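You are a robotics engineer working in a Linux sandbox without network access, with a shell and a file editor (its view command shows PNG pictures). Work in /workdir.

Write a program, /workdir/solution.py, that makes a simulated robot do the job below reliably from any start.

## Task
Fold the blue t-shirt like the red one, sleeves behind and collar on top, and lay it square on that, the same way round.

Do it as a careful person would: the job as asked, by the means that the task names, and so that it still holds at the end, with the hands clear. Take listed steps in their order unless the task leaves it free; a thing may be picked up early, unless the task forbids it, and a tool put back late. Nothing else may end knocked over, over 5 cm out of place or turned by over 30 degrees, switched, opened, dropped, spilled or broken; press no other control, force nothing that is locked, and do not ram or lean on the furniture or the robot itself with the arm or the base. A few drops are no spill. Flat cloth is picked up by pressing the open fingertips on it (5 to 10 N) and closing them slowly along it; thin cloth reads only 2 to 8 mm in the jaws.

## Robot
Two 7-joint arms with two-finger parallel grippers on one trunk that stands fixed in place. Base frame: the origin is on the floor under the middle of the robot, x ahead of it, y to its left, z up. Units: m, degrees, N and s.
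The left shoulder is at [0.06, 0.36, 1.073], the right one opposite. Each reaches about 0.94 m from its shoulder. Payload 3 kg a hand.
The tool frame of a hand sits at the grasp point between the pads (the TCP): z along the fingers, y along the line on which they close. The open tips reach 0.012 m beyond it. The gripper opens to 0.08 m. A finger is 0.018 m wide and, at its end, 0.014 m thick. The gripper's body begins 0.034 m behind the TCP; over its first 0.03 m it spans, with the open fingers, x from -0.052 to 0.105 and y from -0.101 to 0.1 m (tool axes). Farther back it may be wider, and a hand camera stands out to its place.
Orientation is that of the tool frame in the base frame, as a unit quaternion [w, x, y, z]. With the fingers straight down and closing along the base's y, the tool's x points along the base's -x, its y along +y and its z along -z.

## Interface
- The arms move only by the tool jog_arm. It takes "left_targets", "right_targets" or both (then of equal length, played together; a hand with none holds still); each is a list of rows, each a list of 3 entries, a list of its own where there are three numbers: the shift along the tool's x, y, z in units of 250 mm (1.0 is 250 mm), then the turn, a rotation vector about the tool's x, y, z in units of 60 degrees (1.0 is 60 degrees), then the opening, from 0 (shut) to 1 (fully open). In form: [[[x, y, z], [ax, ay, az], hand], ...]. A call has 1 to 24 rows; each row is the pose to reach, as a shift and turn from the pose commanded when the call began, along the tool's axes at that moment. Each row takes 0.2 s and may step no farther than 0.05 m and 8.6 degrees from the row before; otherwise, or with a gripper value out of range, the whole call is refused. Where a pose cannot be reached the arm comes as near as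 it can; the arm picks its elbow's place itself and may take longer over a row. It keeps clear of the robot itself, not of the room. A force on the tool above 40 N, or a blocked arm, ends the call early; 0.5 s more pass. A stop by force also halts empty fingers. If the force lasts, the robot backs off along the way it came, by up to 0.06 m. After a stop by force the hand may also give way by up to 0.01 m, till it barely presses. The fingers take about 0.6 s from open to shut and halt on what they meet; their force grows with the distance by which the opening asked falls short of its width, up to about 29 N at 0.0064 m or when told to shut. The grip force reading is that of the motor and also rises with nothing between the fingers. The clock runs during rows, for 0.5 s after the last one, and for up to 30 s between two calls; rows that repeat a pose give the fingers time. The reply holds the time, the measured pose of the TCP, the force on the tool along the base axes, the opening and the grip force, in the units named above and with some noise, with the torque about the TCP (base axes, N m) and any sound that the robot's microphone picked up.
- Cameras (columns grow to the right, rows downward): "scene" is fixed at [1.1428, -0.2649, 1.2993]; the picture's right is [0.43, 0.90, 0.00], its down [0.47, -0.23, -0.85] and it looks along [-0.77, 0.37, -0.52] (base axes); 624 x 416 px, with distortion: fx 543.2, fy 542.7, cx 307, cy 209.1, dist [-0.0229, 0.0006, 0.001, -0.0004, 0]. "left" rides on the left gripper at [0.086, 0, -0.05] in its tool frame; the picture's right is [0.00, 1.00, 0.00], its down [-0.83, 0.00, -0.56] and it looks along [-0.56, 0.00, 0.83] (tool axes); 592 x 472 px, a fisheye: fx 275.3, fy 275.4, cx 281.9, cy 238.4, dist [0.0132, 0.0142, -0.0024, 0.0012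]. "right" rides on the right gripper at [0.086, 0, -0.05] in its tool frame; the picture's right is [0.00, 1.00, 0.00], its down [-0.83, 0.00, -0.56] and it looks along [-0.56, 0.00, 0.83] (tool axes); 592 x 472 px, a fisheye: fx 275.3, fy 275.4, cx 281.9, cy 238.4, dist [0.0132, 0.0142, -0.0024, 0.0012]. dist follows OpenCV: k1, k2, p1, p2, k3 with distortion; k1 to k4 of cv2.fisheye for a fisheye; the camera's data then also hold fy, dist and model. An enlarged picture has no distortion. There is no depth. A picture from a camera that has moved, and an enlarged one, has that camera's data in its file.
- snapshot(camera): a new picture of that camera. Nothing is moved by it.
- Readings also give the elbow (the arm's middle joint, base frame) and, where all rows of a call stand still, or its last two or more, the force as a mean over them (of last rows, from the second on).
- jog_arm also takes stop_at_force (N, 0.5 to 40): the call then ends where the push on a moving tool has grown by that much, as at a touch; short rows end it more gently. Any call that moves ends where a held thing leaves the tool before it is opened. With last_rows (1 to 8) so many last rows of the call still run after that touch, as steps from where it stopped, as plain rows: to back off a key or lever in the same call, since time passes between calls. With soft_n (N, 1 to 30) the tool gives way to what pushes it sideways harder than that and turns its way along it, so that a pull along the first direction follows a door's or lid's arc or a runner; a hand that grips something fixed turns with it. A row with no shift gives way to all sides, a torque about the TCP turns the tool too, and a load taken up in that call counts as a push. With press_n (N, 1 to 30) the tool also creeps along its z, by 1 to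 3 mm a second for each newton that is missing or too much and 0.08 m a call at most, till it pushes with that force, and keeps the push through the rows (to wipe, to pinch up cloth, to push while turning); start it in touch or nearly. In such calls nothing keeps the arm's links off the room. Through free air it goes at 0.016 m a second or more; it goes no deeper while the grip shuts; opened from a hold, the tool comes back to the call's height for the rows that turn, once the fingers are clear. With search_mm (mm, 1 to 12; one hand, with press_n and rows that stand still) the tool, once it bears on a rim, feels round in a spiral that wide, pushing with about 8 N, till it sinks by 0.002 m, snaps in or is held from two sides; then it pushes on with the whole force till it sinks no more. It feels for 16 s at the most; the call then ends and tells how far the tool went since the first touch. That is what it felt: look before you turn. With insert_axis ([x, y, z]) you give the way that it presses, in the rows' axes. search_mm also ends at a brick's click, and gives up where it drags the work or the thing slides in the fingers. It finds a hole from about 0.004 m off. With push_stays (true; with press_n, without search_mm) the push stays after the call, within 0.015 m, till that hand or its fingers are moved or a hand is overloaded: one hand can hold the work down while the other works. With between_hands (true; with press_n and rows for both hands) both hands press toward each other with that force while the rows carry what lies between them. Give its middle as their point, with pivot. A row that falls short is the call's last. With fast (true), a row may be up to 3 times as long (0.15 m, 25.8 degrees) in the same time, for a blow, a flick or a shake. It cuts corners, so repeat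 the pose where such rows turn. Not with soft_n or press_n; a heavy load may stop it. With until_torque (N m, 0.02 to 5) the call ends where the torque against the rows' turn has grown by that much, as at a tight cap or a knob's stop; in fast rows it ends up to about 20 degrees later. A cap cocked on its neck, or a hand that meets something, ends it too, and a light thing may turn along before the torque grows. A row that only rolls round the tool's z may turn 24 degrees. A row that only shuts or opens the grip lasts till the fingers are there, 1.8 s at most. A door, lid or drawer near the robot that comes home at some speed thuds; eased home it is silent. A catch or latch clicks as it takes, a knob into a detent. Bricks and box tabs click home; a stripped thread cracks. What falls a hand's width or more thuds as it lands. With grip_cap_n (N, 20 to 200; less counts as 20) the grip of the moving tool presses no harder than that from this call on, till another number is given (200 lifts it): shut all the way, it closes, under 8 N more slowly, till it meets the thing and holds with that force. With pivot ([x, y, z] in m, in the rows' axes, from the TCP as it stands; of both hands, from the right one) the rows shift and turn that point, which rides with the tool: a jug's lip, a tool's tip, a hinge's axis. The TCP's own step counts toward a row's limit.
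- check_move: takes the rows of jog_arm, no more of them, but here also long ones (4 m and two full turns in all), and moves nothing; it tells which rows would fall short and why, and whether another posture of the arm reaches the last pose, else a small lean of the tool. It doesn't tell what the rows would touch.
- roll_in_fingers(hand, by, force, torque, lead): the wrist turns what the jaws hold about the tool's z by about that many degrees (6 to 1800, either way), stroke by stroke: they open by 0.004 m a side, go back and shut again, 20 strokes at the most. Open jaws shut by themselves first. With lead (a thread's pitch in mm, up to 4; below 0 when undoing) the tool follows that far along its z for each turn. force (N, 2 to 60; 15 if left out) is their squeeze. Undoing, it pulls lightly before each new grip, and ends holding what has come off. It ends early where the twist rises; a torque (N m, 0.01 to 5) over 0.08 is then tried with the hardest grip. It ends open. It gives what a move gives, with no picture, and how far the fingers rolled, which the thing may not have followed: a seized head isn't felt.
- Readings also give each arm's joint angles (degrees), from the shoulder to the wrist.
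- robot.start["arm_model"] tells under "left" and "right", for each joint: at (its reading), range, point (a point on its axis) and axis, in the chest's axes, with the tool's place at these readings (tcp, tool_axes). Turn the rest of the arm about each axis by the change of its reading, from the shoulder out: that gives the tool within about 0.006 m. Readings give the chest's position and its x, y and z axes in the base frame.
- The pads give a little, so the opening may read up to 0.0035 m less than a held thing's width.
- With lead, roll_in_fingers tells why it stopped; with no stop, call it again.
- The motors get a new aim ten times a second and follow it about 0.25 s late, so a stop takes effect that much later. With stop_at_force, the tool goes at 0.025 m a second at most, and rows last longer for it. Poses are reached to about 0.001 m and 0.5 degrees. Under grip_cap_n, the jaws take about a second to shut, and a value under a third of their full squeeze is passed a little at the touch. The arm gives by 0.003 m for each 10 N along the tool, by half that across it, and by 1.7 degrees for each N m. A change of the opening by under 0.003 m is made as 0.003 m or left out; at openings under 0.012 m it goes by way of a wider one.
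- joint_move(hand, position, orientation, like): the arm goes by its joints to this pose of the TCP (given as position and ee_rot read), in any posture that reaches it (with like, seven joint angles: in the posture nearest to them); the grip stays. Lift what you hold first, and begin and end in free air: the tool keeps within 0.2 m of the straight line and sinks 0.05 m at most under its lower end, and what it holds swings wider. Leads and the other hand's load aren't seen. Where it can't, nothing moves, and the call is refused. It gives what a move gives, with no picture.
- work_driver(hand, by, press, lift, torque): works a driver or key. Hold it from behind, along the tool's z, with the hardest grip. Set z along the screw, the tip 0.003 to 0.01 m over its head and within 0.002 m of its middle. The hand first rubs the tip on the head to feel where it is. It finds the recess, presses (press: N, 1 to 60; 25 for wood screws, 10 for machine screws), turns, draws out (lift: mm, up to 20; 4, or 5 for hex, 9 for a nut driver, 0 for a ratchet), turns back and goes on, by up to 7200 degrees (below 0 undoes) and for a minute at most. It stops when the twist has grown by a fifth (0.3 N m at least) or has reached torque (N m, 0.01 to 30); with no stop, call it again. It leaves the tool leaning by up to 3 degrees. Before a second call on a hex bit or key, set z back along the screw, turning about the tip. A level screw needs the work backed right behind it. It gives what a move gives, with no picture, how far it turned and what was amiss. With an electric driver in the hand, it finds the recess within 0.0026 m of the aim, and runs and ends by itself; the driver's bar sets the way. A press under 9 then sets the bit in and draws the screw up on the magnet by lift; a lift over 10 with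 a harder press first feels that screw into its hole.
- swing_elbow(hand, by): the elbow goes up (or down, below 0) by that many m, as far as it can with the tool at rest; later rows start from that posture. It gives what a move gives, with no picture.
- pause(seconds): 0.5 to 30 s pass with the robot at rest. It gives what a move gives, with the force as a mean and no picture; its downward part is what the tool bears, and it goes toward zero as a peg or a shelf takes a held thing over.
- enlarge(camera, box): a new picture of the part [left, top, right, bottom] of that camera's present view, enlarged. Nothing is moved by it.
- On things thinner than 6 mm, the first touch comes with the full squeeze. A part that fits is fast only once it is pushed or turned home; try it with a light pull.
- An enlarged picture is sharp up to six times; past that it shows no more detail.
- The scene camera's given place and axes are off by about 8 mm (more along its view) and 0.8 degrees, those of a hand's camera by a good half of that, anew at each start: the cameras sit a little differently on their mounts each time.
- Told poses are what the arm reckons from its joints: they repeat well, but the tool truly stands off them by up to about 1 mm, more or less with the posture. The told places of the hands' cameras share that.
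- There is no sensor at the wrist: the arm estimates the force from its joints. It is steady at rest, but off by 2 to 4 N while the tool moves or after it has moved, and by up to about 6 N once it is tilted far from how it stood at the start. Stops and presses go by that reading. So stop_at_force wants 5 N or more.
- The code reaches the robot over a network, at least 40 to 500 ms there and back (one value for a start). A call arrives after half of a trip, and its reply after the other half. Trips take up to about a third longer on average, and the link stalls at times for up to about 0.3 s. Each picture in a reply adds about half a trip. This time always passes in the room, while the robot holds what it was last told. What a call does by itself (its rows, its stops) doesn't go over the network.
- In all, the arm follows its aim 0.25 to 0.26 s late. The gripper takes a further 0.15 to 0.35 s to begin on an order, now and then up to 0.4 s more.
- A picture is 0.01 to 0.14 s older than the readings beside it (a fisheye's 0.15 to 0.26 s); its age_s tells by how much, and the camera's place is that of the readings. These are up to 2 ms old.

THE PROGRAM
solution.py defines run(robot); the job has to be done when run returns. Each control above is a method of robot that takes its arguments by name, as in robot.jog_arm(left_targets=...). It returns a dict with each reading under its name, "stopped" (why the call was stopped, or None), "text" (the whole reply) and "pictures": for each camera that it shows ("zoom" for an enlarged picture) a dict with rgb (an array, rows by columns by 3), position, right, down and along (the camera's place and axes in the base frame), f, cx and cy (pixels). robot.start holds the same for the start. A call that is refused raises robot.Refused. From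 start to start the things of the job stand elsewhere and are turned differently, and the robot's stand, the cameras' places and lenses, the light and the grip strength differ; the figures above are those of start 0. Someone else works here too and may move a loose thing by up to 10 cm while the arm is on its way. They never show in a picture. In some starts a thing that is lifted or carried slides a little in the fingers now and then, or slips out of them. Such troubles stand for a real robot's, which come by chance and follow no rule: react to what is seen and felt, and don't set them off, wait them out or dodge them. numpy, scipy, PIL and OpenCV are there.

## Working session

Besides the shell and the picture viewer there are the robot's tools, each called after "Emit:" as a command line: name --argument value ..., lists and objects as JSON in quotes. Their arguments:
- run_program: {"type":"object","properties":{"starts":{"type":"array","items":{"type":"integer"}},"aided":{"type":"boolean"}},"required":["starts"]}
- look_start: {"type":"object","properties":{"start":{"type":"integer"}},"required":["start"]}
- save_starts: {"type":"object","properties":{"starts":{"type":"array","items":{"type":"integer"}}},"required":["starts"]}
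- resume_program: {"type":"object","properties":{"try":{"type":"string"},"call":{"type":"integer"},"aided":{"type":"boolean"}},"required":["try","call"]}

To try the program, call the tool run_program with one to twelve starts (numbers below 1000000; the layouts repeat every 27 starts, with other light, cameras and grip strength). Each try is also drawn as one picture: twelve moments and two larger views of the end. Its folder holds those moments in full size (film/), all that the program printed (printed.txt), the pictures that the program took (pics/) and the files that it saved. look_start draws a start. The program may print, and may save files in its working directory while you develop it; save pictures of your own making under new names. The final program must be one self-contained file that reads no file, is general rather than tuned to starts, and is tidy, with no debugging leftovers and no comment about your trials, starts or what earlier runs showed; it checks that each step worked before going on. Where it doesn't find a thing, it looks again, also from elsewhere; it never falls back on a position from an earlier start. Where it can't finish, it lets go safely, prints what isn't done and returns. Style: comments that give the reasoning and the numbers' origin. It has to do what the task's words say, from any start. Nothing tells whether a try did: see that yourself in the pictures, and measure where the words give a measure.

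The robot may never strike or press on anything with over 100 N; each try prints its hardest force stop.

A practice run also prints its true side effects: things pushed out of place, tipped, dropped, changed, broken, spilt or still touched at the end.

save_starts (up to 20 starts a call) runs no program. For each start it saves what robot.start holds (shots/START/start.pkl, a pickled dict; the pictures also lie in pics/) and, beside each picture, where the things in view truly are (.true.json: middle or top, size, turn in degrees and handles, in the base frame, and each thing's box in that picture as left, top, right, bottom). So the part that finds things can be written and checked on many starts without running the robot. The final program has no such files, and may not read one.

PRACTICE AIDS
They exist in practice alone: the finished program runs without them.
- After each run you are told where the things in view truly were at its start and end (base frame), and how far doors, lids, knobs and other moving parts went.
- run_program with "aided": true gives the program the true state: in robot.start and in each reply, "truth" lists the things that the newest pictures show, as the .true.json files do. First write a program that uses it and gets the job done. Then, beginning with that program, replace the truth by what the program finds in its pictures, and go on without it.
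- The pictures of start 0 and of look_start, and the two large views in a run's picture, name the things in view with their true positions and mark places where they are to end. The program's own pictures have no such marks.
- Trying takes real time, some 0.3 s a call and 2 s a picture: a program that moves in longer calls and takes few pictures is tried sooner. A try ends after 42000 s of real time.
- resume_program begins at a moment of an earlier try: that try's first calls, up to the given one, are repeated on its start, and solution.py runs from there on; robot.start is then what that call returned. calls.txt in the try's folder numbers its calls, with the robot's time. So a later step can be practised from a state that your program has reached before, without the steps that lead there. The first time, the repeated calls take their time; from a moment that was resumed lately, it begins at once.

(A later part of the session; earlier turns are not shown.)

```bash
cd /workdir && cat src/d_plan.py; cat wrap.py sub.py dev.py sm.sh lg.sh fin.py
```

```text
# ---------------------------------------------------------------- planning

# A stroke lays held cloth down. Its rows: how far the hands are from their last place, along the way
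# in which the cloth is to lie; the TCP's height; how far the finger tips are tilted that way.
# Spreading: the hem hangs beyond the table's edge and the body is drawn up over it, or else the
# hem is set down first and the rest is drawn out of it.
SPREAD_OVER_EDGE = [(-0.25, 0.40, 0), (-0.26, 0.18, 0), (-0.24, 0.14, 0), (-0.13, 0.09, 15), (0, 0.07, 25),
                    (0, 0.047, 25)]
SPREAD_ON_TOP = [(-0.28, 0.40, 0), (-0.28, 0.24, 0), (-0.25, 0.20, 0), (-0.13, 0.10, 15), (0, 0.07, 25),
                 (0, 0.047, 25)]
# Halving: collar and hem hang 0.22 below the hands, touch down together, and the hands go back by as much.
HALVE = [(0.24, 0.29, 30), (0.235, 0.222, 30), (0.075, 0.087, 25), (0, 0.027, 25)]
# Stacking: the far sleeve touches down, the hands lay the far side out to the pile's far edge, then
# turn back over it. Going a little past that edge makes up for the cloth that the bend takes up.
STACK = [(0.038, 0.37, 0), (0.038, 0.335, 0), (0.128, 0.25, 0), (0.188, 0.19, 0), (0.158, 0.155, 10),
         (0.068, 0.075, 30), (0, 0.024, 30)]
HALF_HOLD = 0.137      # for halving, the hands are this far from the centre line: 0.02 within the seams
SIDE_HOLD = 0.094      # for stacking, this far: half the pile's width
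PARCEL = 0.025         # thickness of the folded shirt
CHAIR = 0.22           # a chair's back may rise this far over the table
SLANT = 28             # pushing the pile: keeps the gripper's body off the parcel; flatter tips ride up and jam
FEASIBLE = 3.0         # the cost above which a pose is taken to be out of reach

LEANS, TILTS = (a.ravel() for a in np.meshgrid([-28, -21, -14, -7, 0, 5, 10, 14], np.arange(-50, 51, 5)))
WRISTS = {h: orient(0, LEANS, SIGN[h] * TILTS) for h in HANDS}


def end_holds(length=LENGTH):
    """For stacking, the hands' distances from the fold: at both ends of the line that they lift.

    That line reaches 0.205, but the longer the collar's half, the shorter the hem's half below it.
    """
    return np.array([0.018, min(0.183, 0.42 - length)])


class Planner:
    """Chooses where on the table each stage is done, and the hands' poses for it."""

    def __init__(self, table, pile):
        self.table, self.pile = table, pile

    def postures(self, hand, p, yaw, lean, tilt, pinch):
        """The 25 cheapest ways for a hand to be at p: costs, poses and balls."""
        pick = np.flatnonzero(TILTS == 0) if pinch else np.arange(len(TILTS))    # both tips must press
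        rots = Rotation.from_euler('z', yaw, degrees=True).as_matrix() @ WRISTS[hand][pick]
        hull = p + HULL @ rots.transpose(0, 2, 1)
        body, off_pile = HULL[:, 2] < 0, self.pile.outside(hull)
        ground = np.where(off_pile < np.where(body, 0.02, 0.009), self.pile.top + 0.004, self.table.top)
        if not pinch:                         # a body that comes down on the parcel drags it along
            ground += PARCEL * body * (off_pile < 0)
        lift = np.maximum(ground + 0.002 - hull[..., 2], 0).max(1)
        places = p + lift[:, None] * UP * (not pinch)
        stretch, balls = arm_shape(hand, places, rots)
        off_shoulder = np.linalg.norm((balls - SHOULDER[OTHER[hand]])[..., :2], axis=-1) - BALL_RADII - SHOULDER_RADIUS
        low = hull[..., 2] < self.table.top + CHAIR
        cost = (np.hypot(LEANS[pick] - lean, TILTS[pick] - tilt) / 80 + lift / (0.002 if pinch else 0.06)
                + strain(hand, p, yaw, stretch) + crowding(off_shoulder.min(1))
                + 200 * (low * self.table.past_far_side(hull).clip(0)).max(1))
        best = np.argsort(cost)[:25]
        poses = [Pose(places[i], yaw, LEANS[pick[i]], SIGN[hand] * TILTS[pick[i]], 0.0) for i in best]
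        return cost[best], poses, balls[best]

    def pair(self, ends, z, tilt=0.0, pinch=False):
        """Cost and poses for the hands at two points (left, right), facing each other.

        So turned, their jaws close across the line between them and their cameras are outside.
        """
        yaw, span = bearing(ends[0] - ends[1]), np.linalg.norm(ends[0] - ends[1])
        lean = 10 if span < 0.2 else 0        # leaning apart gives the wrists room
        (cl, pl, bl), (cr, pr, br) = (self.postures(h, at(end, z), yaw + 90 + 90 * SIGN[h], lean, tilt, pinch)
                                      for h, end in zip(HANDS, ends))
        gaps = np.linalg.norm(bl[:, None, :, None] - br[None, :, None], axis=-1) - BALL_RADII - BALL_RADII[:, None]
        cost = cl[:, None] + cr + crowding(gaps.min((2, 3)) + 0.012 * pinch)     # at rest they need less room
        i, j = np.unravel_index(cost.argmin(), cost.shape)
        return cost[i, j], {'left': pl[i], 'right': pr[j]}

    def stroke(self, rows, ends, way, floor):
        """Worst cost and stations of a stroke that ends with the hands at two points."""
        sense = np.sign(way @ unit(bearing(ends[0] - ends[1]) - 90))
        pairs = [self.pair(ends + offset * way, floor + height, sense * tilt) for offset, height, tilt in rows]
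        costs = [cost for cost, _ in pairs]
        return (max(costs) + costs[-1]) / 2, [station for _, station in pairs]

    def carry(self, start, goal, z):
        """Stations that take a held line from two points to two others, level and at its length."""
        angles = [wrap(bearing(e[0] - e[1]), 90) for e in (start, goal)]
        span = np.linalg.norm(goal[0] - goal[1])
        stations = []
        for f in np.linspace(0, 1, 3 + int(abs(angles[1] - angles[0]) / 25))[:-1]:
            half = unit(angles[0] + f * (angles[1] - angles[0])) * span / 2
            stations.append(self.pair((1 - f) * start.mean(0) + f * goal.mean(0) + [half, -half], z)[1])
        return stations

    def spreading(self, frame, span):
        over_edge = (self.table.outside(frame.world([(-0.235, 0.16), (-0.235, -0.16)])) > 0).all()
        return self.stroke(SPREAD_OVER_EDGE if over_edge else SPREAD_ON_TOP,
                           frame.world([(0, span / 2), (0, -span / 2)]), unit(frame.angle), self.table.top)

    def halving(self, frame):
        ends = frame.world([(0.005, HALF_HOLD + 0.002), (0.005, -HALF_HOLD - 0.002)])
        return self.stroke(HALVE, ends, unit(frame.angle), self.table.top)

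    def pinching(self, ends, layers=1):
        return self.pair(ends, self.table.top + TIP + layers * LAYER, pinch=True)

    def stacking(self, side, order, length=LENGTH):
        # Let go, the held edge comes to lie 0.017 beyond the hands.
        along = (end_holds(length) + np.array([-0.0015, 0.0015]) - length / 2 + 0.007)[::order]
        ends = self.pile.frame.world([(a, side * (SIDE_HOLD - 0.017)) for a in along])
        return self.stroke(STACK, ends, -side * unit(self.pile.frame.angle + 90), self.pile.top)

    def stacking_costs(self):
        """For each choice of the held side (+1: the shirt's left in its frame) and of the hands' order."""
        return {(side, order): self.stacking(side, order)[0] for side in (1, -1) for order in (1, -1)}

    def slid(self, shift):
        return self.pile._replace(frame=self.pile.frame.moved(*shift))

    def pile_shift(self):
        """The slide (ahead, left, turn) that brings the pile within reach of both hands; mostly none."""
        def cost(shift):
            pile = self.slid(shift)
            there = Planner(self.table, pile)
            # Two ways to stack should be good: the doubled shirt may be out of reach for one.
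            return (sorted(there.stacking_costs().values())[1] + abs(shift[1])
                    + there.pushing(there.shift_to(self.pile.frame.origin), SLANT)[0]
                    + 100 * max(self.table.outside(pile.frame.origin) + pile.half[0], 0))
        if min(self.stacking_costs().values()) < FEASIBLE:
            return np.zeros(3)
        # The tips' friction lets upright fingers push 9 degrees off square to the pile's side.
        inward = np.sign(self.pile.frame.local(np.zeros(2))[1])
        return min((np.r_[inward * way * unit(90 + skew), skew + turn] for way in np.arange(0.04, 0.29, 0.04)
                    for skew in range(-12, 13, 3) for turn in (-9, 9)), key=cost)

    def shift_to(self, goal):
        """The slide that takes the pile to a spot beside it, with its side turned square to the way."""
        ahead, left = self.pile.frame.local(goal)
        skew = np.clip(bearing(np.sign(left) * np.array([left, -ahead])), -14, 14)
        return np.r_[left / unit(skew)[0] * unit(90 + skew), skew]

    def pushing(self, shift, slant):
        """Cost, hand and poses (clear of the pile, then at the end) to slide it with the open fingers.

        The tips stand either side of the line through the pile's middle, so that it lines up with them,
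        and 5 mm over the table, to take its lowest shirt along.
        """
        sense, frame = np.sign(shift[1]), self.pile.frame
        way = unit(bearing(shift))
        places = [at(frame.world(s - way * (self.pile.half[1] + TIP)), self.table.top + TIP + 0.005)
                  for s in (-0.025 * way, shift[:2])]
        ways = []
        for hand, flip in product(HANDS, (-1,) if slant else (1, -1)):     # the camera must not dip
            yaw, lean = frame.angle + shift[2] + 90 * sense * flip, slant * flip
            cost = max(strain(hand, p, yaw, arm_shape(hand, p, orient(yaw, lean))[0])
                       + abs(wrap(yaw - easy_yaw(hand, p))) / 300 for p in places)
            ways.append((cost, hand, [Pose(p, yaw, lean, 0, 1.0) for p in places]))
        return min(ways, key=lambda way: way[0])

    def side_hold(self, frame, stacking_costs, length=LENGTH):
        """The cheapest way to take the doubled shirt and stack it: cost, side, order, the two points."""
        ways = []
        for (side, order), cost in stacking_costs.items():
            if cost < min(stacking_costs.values()) + 1.5:
                ends = frame.world([(a, side * SIDE_HOLD) for a in end_holds(length)[::order]])
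                ways.append((cost + self.pinching(ends, 2)[0], side, order, ends))
        return min(ways, key=lambda way: way[0])

    def search(self, rough, exact):
        """The best frame on the table: all are weighed roughly, the most promising exactly."""
        grid = [np.arange(-h, h, 0.015) for h in self.table.half]
        origins = self.table.frame.world(np.stack(np.meshgrid(*grid), -1).reshape(-1, 2))
        angles = [a for a in wrap(self.table.frame.angle + np.arange(0, 360, 7.5)) if abs(a) < 95]
        costs = np.array([rough(lambda points, a=a: origins[:, None] + Frame(0, a).world(points)) for a in angles])
        lying, reaching = costs[:, 0], costs[:, 1]
        # Counting the rank within a heading keeps one heading's many near-equal places from crowding out the rest.
        promise = lying + reaching + 0.02 * (lying + reaching).argsort(1).argsort(1)
        found = []
        for n in np.argsort(promise, axis=None)[:400]:
            i, j = np.unravel_index(n, lying.shape)
            frame = Frame(origins[j], angles[i])
            found.append((lying[i, j] + exact(frame), frame))
        return min(found, key=lambda f: f[0])

    def hindrance(self, points, off_table, on_pile, shift=np.zeros(3)):
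        """Cost of cloth at these points, by the metre that it lies off the table or in the pile's way."""
        room = np.min([self.slid(f * shift).outside(points) for f in ((0, 0.5, 1) if shift.any() else (0,))], 0)
        return (off_table * np.maximum(self.table.outside(points, corner=0.08) + 0.015, 0).max(1)
                + on_pile * np.maximum(0.02 - room, 0).max(1))

    def far_off(self, ends, easy):
        """Rough cost of the hands' (left, right) distance from their shoulders."""
        reach = np.linalg.norm(ends - [SHOULDER[h][:2] for h in HANDS], axis=-1)
        return (8 * np.maximum(reach - easy, 0) + 8 * np.maximum(0.38 - reach, 0)).sum(1)

    def in_the_room(self, points):
        """Cost of hands that leave the table, except towards the robot: other furniture may be there."""
        out = self.table.outside(points)
        away = self.table.outside(1.1 * points) > out
        return (30 * np.maximum(out - 0.02, 0) * away + 30 * np.maximum(0.27 - points[..., 0], 0)).max(1)

    def place_to_spread(self):
        """Where the line between the sleeves' tips is to come down."""
        def rough(world):
            over = self.table.outside(world([(-0.235, 0.16), (-0.235, -0.16)]))
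            lying = (self.hindrance(world(patch(-0.15, 0, 0.16)), 60, 60)
                     + self.hindrance(world(patch(-0.06, 0.01, 0.235)), 5, 10)
                     + self.hindrance(world(patch(-0.3, -0.15, 0.16)), 0, 10)
                     + 0.5 * (over.min(1) < 0) + 3 * np.ptp(np.maximum(over, -0.08), axis=1)
                     + 10 * np.maximum(over.max(1) - 0.05, 0)
                     + self.in_the_room(world(patch(-0.27, 0, 0.22))))
            return lying, (self.far_off(world([(0, 0.22), (0, -0.22)]), 0.8)
                           + self.far_off(world([(-0.27, 0.22), (-0.27, -0.22)]), 0.8)
                           + 2 * self.far_off(world([(-0.1, HALF_HOLD), (-0.1, -HALF_HOLD)]), 0.76))

        def exact(frame):
            # The shirt comes to rest within about 0.02 of its place, and must be in reach there.
            return self.spreading(frame, 0.445)[0] + max(
                self.pinching(frame.world([(-0.09, s + HALF_HOLD), (-0.09, s - HALF_HOLD)]))[0]
                for s in (0.012, -0.012))
        return self.search(rough, exact)

    def place_to_halve(self, shift):
        """Where the middle of the fold is to come down, out of the way of a pile that is to be slid."""
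        stacking_costs = Planner(self.table, self.slid(shift)).stacking_costs()

        def rough(world):
            # What lies between the lines to lift it by must be flat; sides and sleeves matter less.
            lying = (self.hindrance(world(patch(0, 0.23, 0.11)), 60, 60, shift)
                     + self.hindrance(world(patch(0, 0.22, 0.16)), 10, 25, shift)
                     + self.hindrance(world(patch(0.04, 0.25, 0.2)), 3, 10, shift))
            holds = [self.far_off(world([(a, side * SIDE_HOLD) for a in end_holds()[::order]]), 0.73) + cost
                     for (side, order), cost in stacking_costs.items()]
            return lying, self.far_off(world([(0.24, HALF_HOLD), (0.24, -HALF_HOLD)]), 0.8) + np.min(holds, 0)

        def exact(frame):
            return (self.halving(frame)[0] + self.side_hold(frame.moved(0.01), stacking_costs)[0]
                    + abs(wrap(frame.angle - self.pile.frame.angle)) / 300)
        return self.search(rough, exact)


def bare_spot(table, things, hands=HANDS):
    """A place on the table, in easy reach, well clear of its edges and of the things."""
    grid = np.stack(np.meshgrid(*[np.arange(-h, h, 0.02) for h in table.half]), -1).reshape(-1, 2)
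    xy = table.frame.world(grid)
    room = np.min([-table.outside(xy, 0.08), -table.past_far_side(xy) - 0.1]
                  + [np.linalg.norm(xy - t, axis=1) - 0.13 for t in things], 0)
    reach = np.min([np.linalg.norm(xy - SHOULDER[h][:2], axis=1) for h in hands], 0)
    return xy[np.argmax(np.minimum(room, 0.15) - np.maximum(np.abs(reach - 0.55) - 0.17, 0) - 0.01 * reach)]


def patch(back, front, half_width):
    """Points on the outline of a stretch of the shirt, no more than 0.06 apart."""
    return [(a, y) for a in np.linspace(back, front, 5) for y in np.linspace(-half_width, half_width, 9)
            if a in (back, front) or abs(y) == half_width]

"""dev wrapper: logs calls and truth"""
import sys, os, time, traceback, pickle, glob, types, numpy as np
class Spy:
    def __init__(s, robot): s._r=robot; s.start=robot.start; s.Refused=robot.Refused; s.t0=time.time(); s.n=0; s.log=[]
    def __getattr__(s,name):
        f=getattr(s._r,name)
        def call(**kw):
            r=f(**kw); s.n+=1
            st=[x.name for x in traceback.extract_stack()[:-1] if x.filename=='fold'][1:]
            st='>'.join(x for x in st if x[0]!='<' and x not in('play',))
            if name in('check_move','enlarge'): return r
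            if name=='snapshot':
                t=[t for t in r.get('truth',[]) if 'blue' in t['name']]
                fn=sorted(glob.glob('pics/*.png'))[-1]
                print(f'   {s.n} {fn} {st}',*( [t[0]['own_corners'],t[0]['neck'],t[0]['lies_open'],t[0]['top_z']] if t else []))
                s.log.append((fn,st,{k:v for k,v in r.items() if k!='pictures'}))
                pickle.dump(s.log,open('snaps.pkl','wb'))
            else:
                n=len(kw.get('left_targets') or kw.get('right_targets') or [])
                extra=[l for l in r['text'].split('\n') if ':' not in l or 'short' in l]
                print(f"{s.n} [{time.time()-s.t0:.0f}] t={r['t']} {st} n{n}{'F' if kw.get('fast') else ''}",*[f"{h[0]}{np.round(r[h+'_position'],3).tolist()} F{r[h+'_force'][2]} w{r[h+'_width']} e{np.round(r[h+'_elbow'],2).tolist()+np.round(r[h+'_joint angles'][:2]).astype(int).tolist()}" for h in ('left','right')],('!! '+str(r['stopped'])) if r['stopped'] else '',*['!! '+e for e in extra if e.strip()])
            return r
        return call
def main(robot, source, hook=None):
    sys.stdout=open('log.txt','w',buffering=1)
    open('fold_used.py','w').write(source)
    F=types.ModuleType('fold'); sys.modules['fold']=F
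    try:
        exec(compile(source,'fold','exec'),F.__dict__)
        k=int(os.getcwd().split('start')[-1].split('_')[0]); init=F.Folder.__init__
        def keep(self,r): init(self,r); F.me=self
        F.Folder.__init__=keep
        spy=Spy(robot)
        if not (hook and hook(F,spy,k)): F.run(spy)
    except Exception: print(traceback.format_exc())
    try: pickle.dump({a:b for a,b in F.me.__dict__.items() if a not in('arms','survey_pics')},open('state.pkl','wb'))
    except Exception as e: print(e)
    sys.stdout=sys.__stdout__
def sub(p,pairs):
    s=open(p).read()
    for a,b in pairs:
        if isinstance(a,tuple):
            assert s.count(a[0])==1,(p,a[0],s.count(a[0]))
            i=s.index(a[0]); j=s.index(a[1],i); s=s[:i]+b+s[j:]
        else:
            assert s.count(a)==1,(p,a,s.count(a)); s=s.replace(a,b)
    open(p,'w').write(s)
import glob, json, pickle, numpy as np, cv2, importlib, os
def build():
    open('/workdir/fold.py','w').write(''.join(open(f).read() for f in sorted(glob.glob('/workdir/src/*.py'))).rstrip()+'\n')
build()
import fold as F
from lib0 import load as load0
import mont
def load(f):
    p=load0(f)
    if p.get('model')=='fisheye':
        # tool pose from the camera pose
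        C=np.array([p['right'],p['down'],p['along']]).T; c=np.array([[0,1,0],[-0.829,0,-0.559],[-0.559,0,0.829]]).T
        R=C@c.T; p['tool']=(p['position']-R@[0.086,0,-0.05],R,0.08)
    return p
def pix(view,xy):
    l=(view.frame.local(xy)-view.local[0,0])/view.step; return np.round(l).astype('i4')
def rect(s): return s.frame.world(np.array([[1,1],[1,-1],[-1,-1],[-1,1]])*s.half)
def show(view,polys=(),pts=(),text=''):
    a=view.rgb[...,::-1].copy()
    for p,c in polys: cv2.polylines(a,[pix(view,p)],True,c,1)
    for p,c in pts: cv2.circle(a,tuple(int(x) for x in pix(view,p)),4,c,1)
    a=np.ascontiguousarray(a.transpose(1,0,2)[::-1,::-1])
    cv2.putText(a,text,(3,14),0,0.45,(255,255,255),3); cv2.putText(a,text,(3,14),0,0.45,(0,0,0),1); return a
def truth(k):
    T={}
    for f in glob.glob(f'/workdir/shots/{k%27}/**/*.true.json',recursive=True):
        for t in json.load(open(f))['things']: T[t['name']]=t
    return T['blue t-shirt'],T['folded red t-shirt']
#!/bin/bash
for d in runs/$1_*; do echo "== ${d#runs/} $(grep '^[0-9]* \[' $d/log.txt | tail -1 | cut -d' ' -f1-3)"; grep -v "pics/" $d/log.txt | grep -v "^[0-9]* \[" | cut -c1-250; grep '!!' $d/log.txt | sed 's/ l\[.*w[0-9.]* e\[[^]]*\]//' | cut -c1-300; done
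#!/bin/bash
# lg.sh run start [from] [to]
sed -n "${3:-1},${4:-999}p" runs/$1_start$2*/log.txt | sed 's/ e\[[^]]*\]//g; s/spread>//; s/take_other_cuff/toc/; s/look_at_tips/lat/; s/>picture//; s/>move//; s/, /,/g' | cut -c1-${W:-220}
"""final look of each unaided try: python3 fin.py run"""
from dev import *
import sys
ims=[]
for d in sorted(glob.glob(f'runs/{sys.argv[1]}_*')):
    f=sorted(glob.glob(d+'/pics/*.png'))[-1]
    a=cv2.imread(f); p=load(f)
    m=F.is_blue(p['rgb'])
    try:
        b,_=F.main_blob(m); y,x=np.argwhere(b).mean(0).astype(int)
    except Exception: y,x=236,296
    y=np.clip(y,120,472-120); x=np.clip(x,120,592-120)
    a=cv2.resize(a[y-120:y+120,x-120:x+120],(400,400),interpolation=cv2.INTER_CUBIC)
    cv2.putText(a,d.split('start')[1],(3,14),0,0.5,(0,255,255),1); ims.append(a)
mont.mont(ims,'tmp/a.jpg',4,400,400)
```

```bash
cd /workdir && grep -n "check\|Mishap\|release" runs/041_start797/log.txt | tail -30 | cut -c1-420; tail -12 runs/041_start797/log.txt | cut -c1-400
```

```text
103:100 [1788] t=179.0 spread>release>stay n1 l[0.566, 0.074, 0.777] F0.4 w0.0403 e[0.28, 0.24, 1.29, 26, 34] r[0.878, -0.24, 0.776] F0.7 w0.0404 e[0.38, -0.33, 1.11, 5, 68] 
104:101 [1806] t=179.9 spread>release>raise_elbows n0 l[0.566, 0.074, 0.777] F0.3 w0.0403 e[0.28, 0.24, 1.29, 26, 34] r[0.878, -0.24, 0.776] F0.7 w0.0404 e[0.38, -0.33, 1.11, 5, 68] 
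105:102 [1824] t=180.9 spread>release>raise_elbows n0 l[0.566, 0.074, 0.777] F0.4 w0.0403 e[0.28, 0.24, 1.29, 26, 34] r[0.878, -0.24, 0.776] F0.7 w0.0404 e[0.38, -0.33, 1.11, 5, 68] 
106:103 [1853] t=182.8 spread>release>move n3 l[0.539, 0.076, 0.894] F-1.0 w0.0403 e[0.21, 0.28, 1.35, 23, 16] r[0.878, -0.27, 0.89] F0.3 w0.0404 e[0.36, -0.34, 1.19, 4, 54] 
129:126 [2382] t=225.8 halve>release>stay n1 l[0.469, -0.119, 0.757] F0.2 w0.0244 e[0.25, 0.15, 1.24, 46, 45] r[0.666, -0.316, 0.757] F1.0 w0.0244 e[0.32, -0.45, 1.25, -27, 44] 
130:127 [2411] t=226.7 halve>release>raise_elbows n0 l[0.469, -0.119, 0.757] F0.2 w0.0244 e[0.25, 0.15, 1.24, 46, 45] r[0.666, -0.316, 0.757] F1.1 w0.0244 e[0.32, -0.45, 1.25, -27, 44] 
131:128 [2462] t=228.5 halve>release>raise_elbows n0 l[0.469, -0.118, 0.757] F-0.7 w0.0244 e[0.25, 0.15, 1.24, 46, 45] r[0.666, -0.314, 0.758] F0.0 w0.0244 e[0.32, -0.37, 1.27, -6, 40] 
132:129 [2487] t=229.7 halve>release>move n3 l[0.441, -0.12, 0.873] F-0.9 w0.0244 e[0.21, 0.18, 1.31, 46, 30] r[0.665, -0.345, 0.872] F-0.7 w0.0244 e[0.26, -0.36, 1.33, -2, 23] 
158:154 [3346] t=280.7 stack>release>stay n1 l[0.394, 0.257, 0.797] F-1.9 w0.0276 e[0.16, 0.64, 1.22, -85, 56] r[0.339, 0.096, 0.796] F0.8 w0.0276 e[0.15, -0.17, 1.32, 66, 26] 
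159:155 [3364] t=282.4 stack>release>raise_elbows n0 l[0.394, 0.256, 0.797] F-2.3 w0.0276 e[0.21, 0.53, 1.3, -67, 36] r[0.339, 0.096, 0.796] F0.5 w0.0276 e[0.15, -0.17, 1.32, 66, 26] 
160:156 [3390] t=283.3 stack>release>raise_elbows n0 l[0.394, 0.257, 0.797] F-2.5 w0.0276 e[0.21, 0.53, 1.3, -67, 36] r[0.339, 0.096, 0.796] F0.5 w0.0276 e[0.15, -0.17, 1.32, 66, 26] 
161:157 [3413] t=284.6 stack>release>move n3 l[0.38, 0.292, 0.909] F-2.4 w0.0276 e[0.09, 0.48, 1.38, -117, 20] r[0.306, 0.078, 0.908] F-0.1 w0.0276 e[0.11, -0.26, 1.38, 65, 6] 
162:158 [3417] t=290.2 check>look>travel>move n11F l[0.508, 0.242, 0.988] F-0.8 w0.0796 e[0.16, 0.27, 1.37, 78, 14] r[0.412, -0.146, 0.998] F1.7 w0.08 e[0.05, -0.41, 1.4, 51, -22]  !! left hand out of reach, approached as far as the arm can: row 5 (row 5: joint 5, 6 at its end (1 is at the shoulder); short by 0.01 m and 5.0 degrees)
163:159 [3418] t=291.1 check>look>travel>move>raise_elbows n0 l[0.508, 0.243, 0.989] F-0.6 w0.0796 e[0.16, 0.27, 1.37, 78, 14] r[0.412, -0.145, 0.998] F1.4 w0.08 e[0.05, -0.41, 1.4, 51, -22] 
164:160 [3419] t=292.1 check>look>travel>move>raise_elbows n0 l[0.508, 0.243, 0.989] F-0.6 w0.0796 e[0.16, 0.27, 1.37, 78, 14] r[0.412, -0.145, 0.998] F1.4 w0.08 e[0.05, -0.41, 1.4, 51, -22] 
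165:161 [3421] t=293.7 check>look>travel>move>move n6F l[0.508, 0.244, 0.988] F0.0 w0.0796 e[0.16, 0.27, 1.37, 79, 14] r[0.405, -0.216, 1.013] F-0.7 w0.08 e[0.01, -0.45, 1.38, 46, -32]  !! left hand out of reach, approached as far as the arm can: row 1 (row 1: joint 5, 6 at its end (1 is at the shoulder); short by 0.024 m and 11.0 degrees)
166:162 [3422] t=296.3 check>look>travel>part_arms>move n6F l[0.508, 0.244, 0.989] F-1.1 w0.0796 e[0.16, 0.27, 1.37, 79, 14] r[0.362, -0.572, 1.09] F-0.5 w0.08 e[-0.11, -0.48, 1.32, 19, -49] 
167:163 [3424] t=298.0 check>look>travel>part_arms>raise_elbows n0 l[0.508, 0.244, 0.989] F-0.8 w0.0796 e[0.16, 0.27, 1.37, 79, 14] r[0.362, -0.572, 1.09] F0.6 w0.08 e[-0.05, -0.34, 1.38, -22, -34] 
168:164 [3425] t=299.6 check>look>travel>part_arms>move n5F l[0.507, 0.246, 0.988] F-0.1 w0.0796 e[0.16, 0.27, 1.37, 80, 14] r[0.362, -0.572, 1.09] F0.6 w0.08 e[-0.05, -0.34, 1.38, -22, -34]  !! left hand out of reach, approached as far as the arm can: row 1 (row 1: joint 5, 6 at its end (1 is at the shoulder); short by 0.071 m and 17.0 degrees)
169:165 [3425] t=300.6 check>look>travel>part_arms>raise_elbows n0 l[0.507, 0.246, 0.989] F-0.1 w0.0796 e[0.15, 0.27, 1.37, 80, 14] r[0.362, -0.572, 1.09] F0.5 w0.08 e[-0.05, -0.34, 1.38, -22, -34] 
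170:166 [3427] t=302.2 check>look>travel>move n4F l[0.507, 0.246, 0.99] F-1.1 w0.0796 e[0.15, 0.27, 1.37, 80, 14] r[0.363, -0.572, 1.09] F0.3 w0.08 e[-0.05, -0.34, 1.38, -22, -34]  !! left hand out of reach, approached as far as the arm can: row 1 (row 1: joint 5, 6 at its end (1 is at the shoulder); short by 0.036 m and 17.0 degrees)
171:167 [3427] t=303.2 check>look>travel>move>raise_elbows n0 l[0.507, 0.246, 0.99] F-1.1 w0.0796 e[0.15, 0.27, 1.37, 80, 14] r[0.363, -0.572, 1.09] F0.3 w0.08 e[-0.05, -0.34, 1.38, -22, -34] 
172:168 [3428] t=304.1 check>look>travel>move>raise_elbows n0 l[0.507, 0.246, 0.99] F-1.1 w0.0796 e[0.15, 0.27, 1.37, 80, 14] r[0.363, -0.572, 1.09] F0.4 w0.08 e[-0.05, -0.34, 1.38, -22, -34] 
173:169 [3428] t=304.9 check>look>travel>move>move n4F l[0.506, 0.244, 0.992] F-1.6 w0.0796 e[0.15, 0.27, 1.37, 82, 14] r[0.362, -0.573, 1.09] F0.9 w0.08 e[-0.05, -0.34, 1.38, -22, -34]  !! left hand out of reach, approached as far as the arm can: row 1 (row 1: joint 5, 6 at its end (1 is at the shoulder); short by 0.035 m and 17.0 degrees)
174:Mishap in the step "check": a move fell short by 0.260 (out of reach).
192:Mishap in the step "spread": a move fell short by 0.272 (out of reach).
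182 [3437] t=316.4 spread>take_cuff>find_shirt>look>travel>part_arms>raise_elbows n0 l[0.503, 0.249, 0.993] F-0.1 w0.0796 e[0.15, 0.27, 1.37, 85, 14] r[0.363, -0.572, 1.09] F-0.4 w0.08 e[-0.05, -0.34, 1.38, -22, -33] 
183 [3438] t=317.3 spread>take_cuff>find_shirt>look>travel>move n3F l[0.503, 0.249, 0.993] F-0.1 w0.0796 e[0.15, 0.27, 1.37, 85, 14] r[0.363, -0.572, 1.09] F-0.3 w0.08 e[-0.05, -0.34, 1.38, -22, -33]  !! left hand out of reach, approached as far as the arm can: row 1 (row 1: joint 5, 6 at its end (1 is at the shoulder); short by 0.072 m and 11.0 degrees)
184 [3438] t=318.2 spread>take_cuff>find_shirt>look>travel>move>raise_elbows n0 l[0.503, 0.249, 0.993] F-0.1 w0.0796 e[0.15, 0.27, 1.37, 85, 14] r[0.363, -0.572, 1.09] F-0.5 w0.08 e[-0.05, -0.34, 1.38, -22, -33] 
185 [3439] t=319.1 spread>take_cuff>find_shirt>look>travel>move>raise_elbows n0 l[0.503, 0.249, 0.993] F-0.1 w0.0796 e[0.15, 0.27, 1.37, 85, 14] r[0.363, -0.572, 1.09] F-0.5 w0.08 e[-0.05, -0.34, 1.38, -22, -33] 
186 [3439] t=320.0 spread>take_cuff>find_shirt>look>travel>move>move n3F l[0.503, 0.249, 0.993] F-0.1 w0.0796 e[0.15, 0.27, 1.37, 85, 14] r[0.364, -0.572, 1.09] F-0.5 w0.08 e[-0.05, -0.34, 1.38, -22, -34]  !! left hand out of reach, approached as far as the arm can: row 1 (row 1: joint 5, 6 at its end (1 is at the shoulder); short by 0.072 m and 11.0 degrees)
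Mishap in the step "spread": a move fell short by 0.272 (out of reach).
187 [3440] t=320.9 put_down>stay n1 l[0.503, 0.249, 0.993] F-0.1 w0.0796 e[0.15, 0.27, 1.37, 85, 14] r[0.363, -0.572, 1.09] F-0.4 w0.08 e[-0.05, -0.34, 1.38, -22, -34] 
188 [3441] t=321.8 put_down>part_arms>move n1 l[0.503, 0.249, 0.993] F-0.1 w0.0796 e[0.15, 0.27, 1.37, 85, 14] r[0.364, -0.572, 1.09] F-0.5 w0.08 e[-0.05, -0.34, 1.38, -22, -33] 
189 [3441] t=322.7 put_down>part_arms>raise_elbows n0 l[0.503, 0.249, 0.993] F-0.1 w0.0796 e[0.15, 0.27, 1.37, 85, 14] r[0.364, -0.572, 1.09] F-0.6 w0.08 e[-0.05, -0.34, 1.38, -22, -34] 
190 [3442] t=323.5 put_down>part_arms>move n5F l[0.502, 0.252, 0.993] F0.1 w0.0796 e[0.15, 0.27, 1.38, 86, 14] r[0.364, -0.572, 1.09] F-0.9 w0.08 e[-0.05, -0.34, 1.38, -22, -33]  !! left hand out of reach, approached as far as the arm can: row 1 (row 1: joint 5, 6 at its end (1 is at the shoulder); short by 0.07 m and 17.0 degrees)
191 [3443] t=324.4 put_down>part_arms>raise_elbows n0 l[0.502, 0.252, 0.993] F0.1 w0.0796 e[0.15, 0.27, 1.38, 86, 14] r[0.364, -0.572, 1.09] F-0.8 w0.08 e[-0.05, -0.34, 1.38, -22, -34] 
Not done: the blue shirt does not lie neatly folded on the red one.
```

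```bash
cd /workdir && grep -n "feel" runs/041_start802/log.txt | cut -c1-200 | head -50
```

```text
31:30 [52] t=26.1 survey>feel>travel>move n9F l[0.367, 0.572, 1.076] F-0.7 w0.0799 e[-0.08, 0.43, 1.36, 8, -40] r[0.618, -0.65, 0.938] F0.5 w0.04 e[0.24, -0.45, 1.33, -27, 22] 
32:31 [56] t=31.2 survey>feel>travel>move n19 l[0.362, 0.573, 1.077] F0.2 w0.0799 e[-0.09, 0.43, 1.36, 7, -41] r[0.609, -0.602, 0.801] F0.8 w0.04 e[0.28, -0.46, 1.29, -24, 33] 
33:32 [60] t=36.2 survey>feel>press>stay n22 l[0.362, 0.573, 1.077] F0.0 w0.0799 e[-0.09, 0.43, 1.36, 7, -41] r[0.609, -0.602, 0.77] F1.5 w0.04 e[0.29, -0.46, 1.27, -24, 37] 
34:33 [61] t=37.5 survey>feel>press>stay n4 l[0.362, 0.573, 1.077] F0.1 w0.0799 e[-0.09, 0.43, 1.36, 7, -41] r[0.608, -0.601, 0.762] F1.7 w0.04 e[0.3, -0.46, 1.27, -24, 38] 
35:34 [62] t=38.9 survey>feel>press>stay n4 l[0.362, 0.573, 1.077] F0.1 w0.0799 e[-0.09, 0.43, 1.36, 7, -41] r[0.609, -0.602, 0.756] F1.2 w0.04 e[0.3, -0.46, 1.27, -24, 39] 
36:35 [63] t=40.3 survey>feel>press>stay n4 l[0.362, 0.573, 1.077] F0.1 w0.0799 e[-0.09, 0.43, 1.36, 7, -41] r[0.609, -0.602, 0.751] F2.2 w0.04 e[0.3, -0.47, 1.26, -24, 40] 
37:36 [65] t=41.6 survey>feel>press>stay n4 l[0.362, 0.573, 1.077] F0.0 w0.0799 e[-0.09, 0.43, 1.36, 7, -41] r[0.609, -0.602, 0.746] F1.1 w0.04 e[0.31, -0.47, 1.26, -24, 40] 
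38:37 [66] t=43.0 survey>feel>press>stay n4 l[0.362, 0.573, 1.077] F-0.1 w0.0799 e[-0.09, 0.43, 1.36, 7, -41] r[0.609, -0.601, 0.742] F4.6 w0.04 e[0.31, -0.47, 1.26, -24, 41] 
39:38 [67] t=44.4 survey>feel>press>stay n4 l[0.362, 0.573, 1.077] F0.0 w0.0799 e[-0.09, 0.43, 1.36, 7, -41] r[0.609, -0.601, 0.742] F6.6 w0.04 e[0.31, -0.47, 1.26, -24, 41] 
40:39 [68] t=45.3 survey>feel>press>stay n2 l[0.362, 0.573, 1.077] F0.0 w0.0799 e[-0.09, 0.43, 1.36, 7, -41] r[0.609, -0.601, 0.742] F10.9 w0.04 e[0.31, -0.47, 1.26, -24, 41] 
44:43 [78] t=52.4 survey>feel>travel>move n3F l[0.364, 0.574, 1.09] F-1.0 w0.0799 e[-0.09, 0.43, 1.35, 7, -41] r[0.554, -0.194, 0.949] F0.7 w0.04 e[0.17, -0.33, 1.38, 1, 5] 
45:44 [80] t=55.8 survey>feel>travel>move n14 l[0.363, 0.572, 1.09] F0.5 w0.0799 e[-0.09, 0.43, 1.35, 7, -41] r[0.54, -0.147, 0.853] F0.8 w0.04 e[0.23, -0.32, 1.35, 4, 18] 
46:45 [84] t=60.7 survey>feel>press>stay n22 l[0.363, 0.572, 1.09] F-0.4 w0.0799 e[-0.09, 0.43, 1.35, 7, -41] r[0.54, -0.146, 0.829] F3.3 w0.04 e[0.25, -0.32, 1.34, 5, 22] 
47:46 [85] t=62.1 survey>feel>press>stay n4 l[0.363, 0.572, 1.09] F-0.4 w0.0799 e[-0.09, 0.43, 1.35, 7, -41] r[0.54, -0.146, 0.825] F2.8 w0.04 e[0.25, -0.32, 1.34, 5, 22] 
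48:47 [87] t=63.5 survey>feel>press>stay n4 l[0.363, 0.572, 1.09] F-0.3 w0.0799 e[-0.09, 0.43, 1.35, 7, -41] r[0.54, -0.146, 0.821] F2.4 w0.04 e[0.25, -0.32, 1.33, 5, 23] 
49:48 [88] t=64.8 survey>feel>press>stay n4 l[0.363, 0.572, 1.09] F-0.3 w0.0799 e[-0.09, 0.43, 1.35, 7, -41] r[0.539, -0.146, 0.816] F2.4 w0.04 e[0.26, -0.32, 1.33, 6, 24] 
50:49 [89] t=66.2 survey>feel>press>stay n4 l[0.363, 0.572, 1.09] F-0.3 w0.0799 e[-0.09, 0.43, 1.35, 7, -41] r[0.54, -0.146, 0.812] F2.9 w0.04 e[0.26, -0.32, 1.33, 6, 24] 
51:50 [90] t=67.5 survey>feel>press>stay n4 l[0.363, 0.572, 1.09] F-0.3 w0.0799 e[-0.09, 0.43, 1.35, 7, -41] r[0.54, -0.146, 0.808] F1.6 w0.04 e[0.26, -0.32, 1.33, 6, 25] 
52:51 [91] t=68.9 survey>feel>press>stay n4 l[0.363, 0.572, 1.09] F-0.4 w0.0799 e[-0.09, 0.43, 1.35, 7, -41] r[0.54, -0.146, 0.802] F1.4 w0.04 e[0.26, -0.32, 1.32, 6, 26] 
53:52 [92] t=70.3 survey>feel>press>stay n4 l[0.363, 0.572, 1.09] F-0.4 w0.0799 e[-0.09, 0.43, 1.35, 7, -41] r[0.539, -0.146, 0.796] F1.3 w0.04 e[0.27, -0.31, 1.32, 7, 26] 
54:53 [93] t=71.7 survey>feel>press>stay n4 l[0.363, 0.572, 1.09] F-0.5 w0.0799 e[-0.09, 0.43, 1.35, 7, -41] r[0.539, -0.146, 0.791] F2.4 w0.04 e[0.27, -0.31, 1.32, 7, 27] 
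55:54 [95] t=73.0 survey>feel>press>stay n4 l[0.363, 0.572, 1.09] F-0.4 w0.0799 e[-0.09, 0.43, 1.35, 7, -41] r[0.539, -0.146, 0.786] F2.0 w0.04 e[0.27, -0.31, 1.32, 7, 28] 
56:55 [96] t=74.4 survey>feel>press>stay n4 l[0.363, 0.572, 1.09] F-0.4 w0.0799 e[-0.09, 0.43, 1.35, 7, -41] r[0.54, -0.146, 0.782] F2.6 w0.04 e[0.28, -0.31, 1.31, 8, 28] 
57:56 [99] t=75.8 survey>feel>press>stay n4 l[0.363, 0.572, 1.09] F-0.3 w0.0799 e[-0.09, 0.43, 1.35, 7, -41] r[0.539, -0.146, 0.78] F3.7 w0.04 e[0.28, -0.31, 1.31, 8, 29] 
98:95 [163] t=110.2 survey>feel>travel>move n9F l[0.363, 0.571, 1.048] F-0.8 w0.0799 e[-0.06, 0.38, 1.38, -8, -34] r[0.607, -0.66, 0.906] F-0.7 w0.04 e[0.23, -0.48, 1.32, -38, 25] 
99:96 [166] t=115.3 survey>feel>travel>move n19 l[0.362, 0.572, 1.048] F0.1 w0.0799 e[-0.06, 0.38, 1.38, -8, -34] r[0.6, -0.61, 0.77] F2.0 w0.04 e[0.28, -0.49, 1.28, -33, 37] 
100:97 [169] t=120.3 survey>feel>press>stay n22 l[0.362, 0.572, 1.048] F-0.1 w0.0799 e[-0.06, 0.38, 1.38, -8, -34] r[0.599, -0.611, 0.742] F7.4 w0.04 e[0.29, -0.49, 1.26, -32, 41] 
101:98 [171] t=121.7 survey>feel>press>stay n4 l[0.362, 0.572, 1.048] F-0.1 w0.0799 e[-0.06, 0.38, 1.38, -8, -34] r[0.599, -0.611, 0.742] F7.6 w0.04 e[0.29, -0.49, 1.26, -32, 41] 
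102:99 [172] t=122.6 survey>feel>press>stay n2 l[0.362, 0.572, 1.048] F0.0 w0.0799 e[-0.06, 0.38, 1.38, -8, -34] r[0.599, -0.611, 0.742] F9.7 w0.04 e[0.29, -0.49, 1.26, -32, 41] 
106:103 [180] t=128.4 survey>feel>travel>move n2F l[0.364, 0.572, 1.09] F-0.1 w0.0799 e[-0.07, 0.38, 1.37, -8, -36] r[0.566, -0.19, 0.95] F1.9 w0.04 e[0.18, -0.34, 1.38, -14, 8] 
107:104 [183] t=131.8 survey>feel>travel>move n14 l[0.363, 0.572, 1.09] F0.1 w0.0799 e[-0.07, 0.38, 1.37, -8, -36] r[0.552, -0.141, 0.852] F1.7 w0.04 e[0.25, -0.34, 1.34, -5, 22] 
108:105 [186] t=136.8 survey>feel>press>stay n22 l[0.363, 0.572, 1.09] F-0.1 w0.0799 e[-0.07, 0.38, 1.37, -8, -36] r[0.553, -0.141, 0.823] F2.4 w0.04 e[0.27, -0.34, 1.32, -3, 26] 
109:106 [188] t=138.2 survey>feel>press>stay n4 l[0.363, 0.572, 1.09] F0.0 w0.0799 e[-0.07, 0.38, 1.37, -8, -36] r[0.553, -0.141, 0.818] F2.5 w0.04 e[0.27, -0.34, 1.32, -3, 26] 
110:107 [189] t=139.5 survey>feel>press>stay n4 l[0.363, 0.572, 1.09] F-0.1 w0.0799 e[-0.07, 0.38, 1.37, -8, -36] r[0.552, -0.142, 0.813] F0.2 w0.04 e[0.27, -0.33, 1.32, -2, 27] 
111:108 [190] t=140.9 survey>feel>press>stay n4 l[0.363, 0.572, 1.09] F-0.2 w0.0799 e[-0.07, 0.38, 1.37, -8, -36] r[0.552, -0.141, 0.804] F2.2 w0.04 e[0.28, -0.33, 1.31, -2, 28] 
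112:109 [191] t=142.2 survey>feel>press>stay n4 l[0.363, 0.572, 1.09] F-0.1 w0.0799 e[-0.07, 0.38, 1.37, -8, -36] r[0.553, -0.141, 0.799] F2.5 w0.04 e[0.28, -0.33, 1.31, -1, 29] 
113:110 [192] t=143.6 survey>feel>press>stay n4 l[0.363, 0.572, 1.09] F-0.1 w0.0799 e[-0.07, 0.38, 1.37, -8, -36] r[0.553, -0.142, 0.794] F1.6 w0.04 e[0.28, -0.33, 1.31, -1, 30] 
114:111 [193] t=145.0 survey>feel>press>stay n4 l[0.363, 0.572, 1.09] F-0.2 w0.0799 e[-0.07, 0.38, 1.37, -8, -36] r[0.552, -0.142, 0.788] F2.0 w0.04 e[0.29, -0.33, 1.31, 0, 30] 
115:112 [195] t=146.3 survey>feel>press>stay n4 l[0.363, 0.572, 1.09] F-0.2 w0.0799 e[-0.07, 0.38, 1.37, -8, -36] r[0.552, -0.141, 0.783] F3.3 w0.04 e[0.29, -0.33, 1.3, 0, 31] 
116:113 [198] t=147.7 survey>feel>press>stay n4 l[0.363, 0.572, 1.09] F0.0 w0.0799 e[-0.07, 0.38, 1.37, -8, -36] r[0.552, -0.141, 0.781] F4.5 w0.04 e[0.29, -0.33, 1.3, 0, 32] 
117:114 [201] t=149.1 survey>feel>press>stay n4 l[0.363, 0.572, 1.09] F-0.1 w0.0799 e[-0.07, 0.38, 1.37, -8, -36] r[0.552, -0.141, 0.779] F6.4 w0.04 e[0.29, -0.33, 1.3, 0, 32] 
118:115 [203] t=150.0 survey>feel>press>stay n2 l[0.363, 0.572, 1.09] F-0.2 w0.0799 e[-0.07, 0.38, 1.37, -8, -36] r[0.552, -0.141, 0.778] F8.8 w0.04 e[0.29, -0.33, 1.3, 0, 32] 
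```

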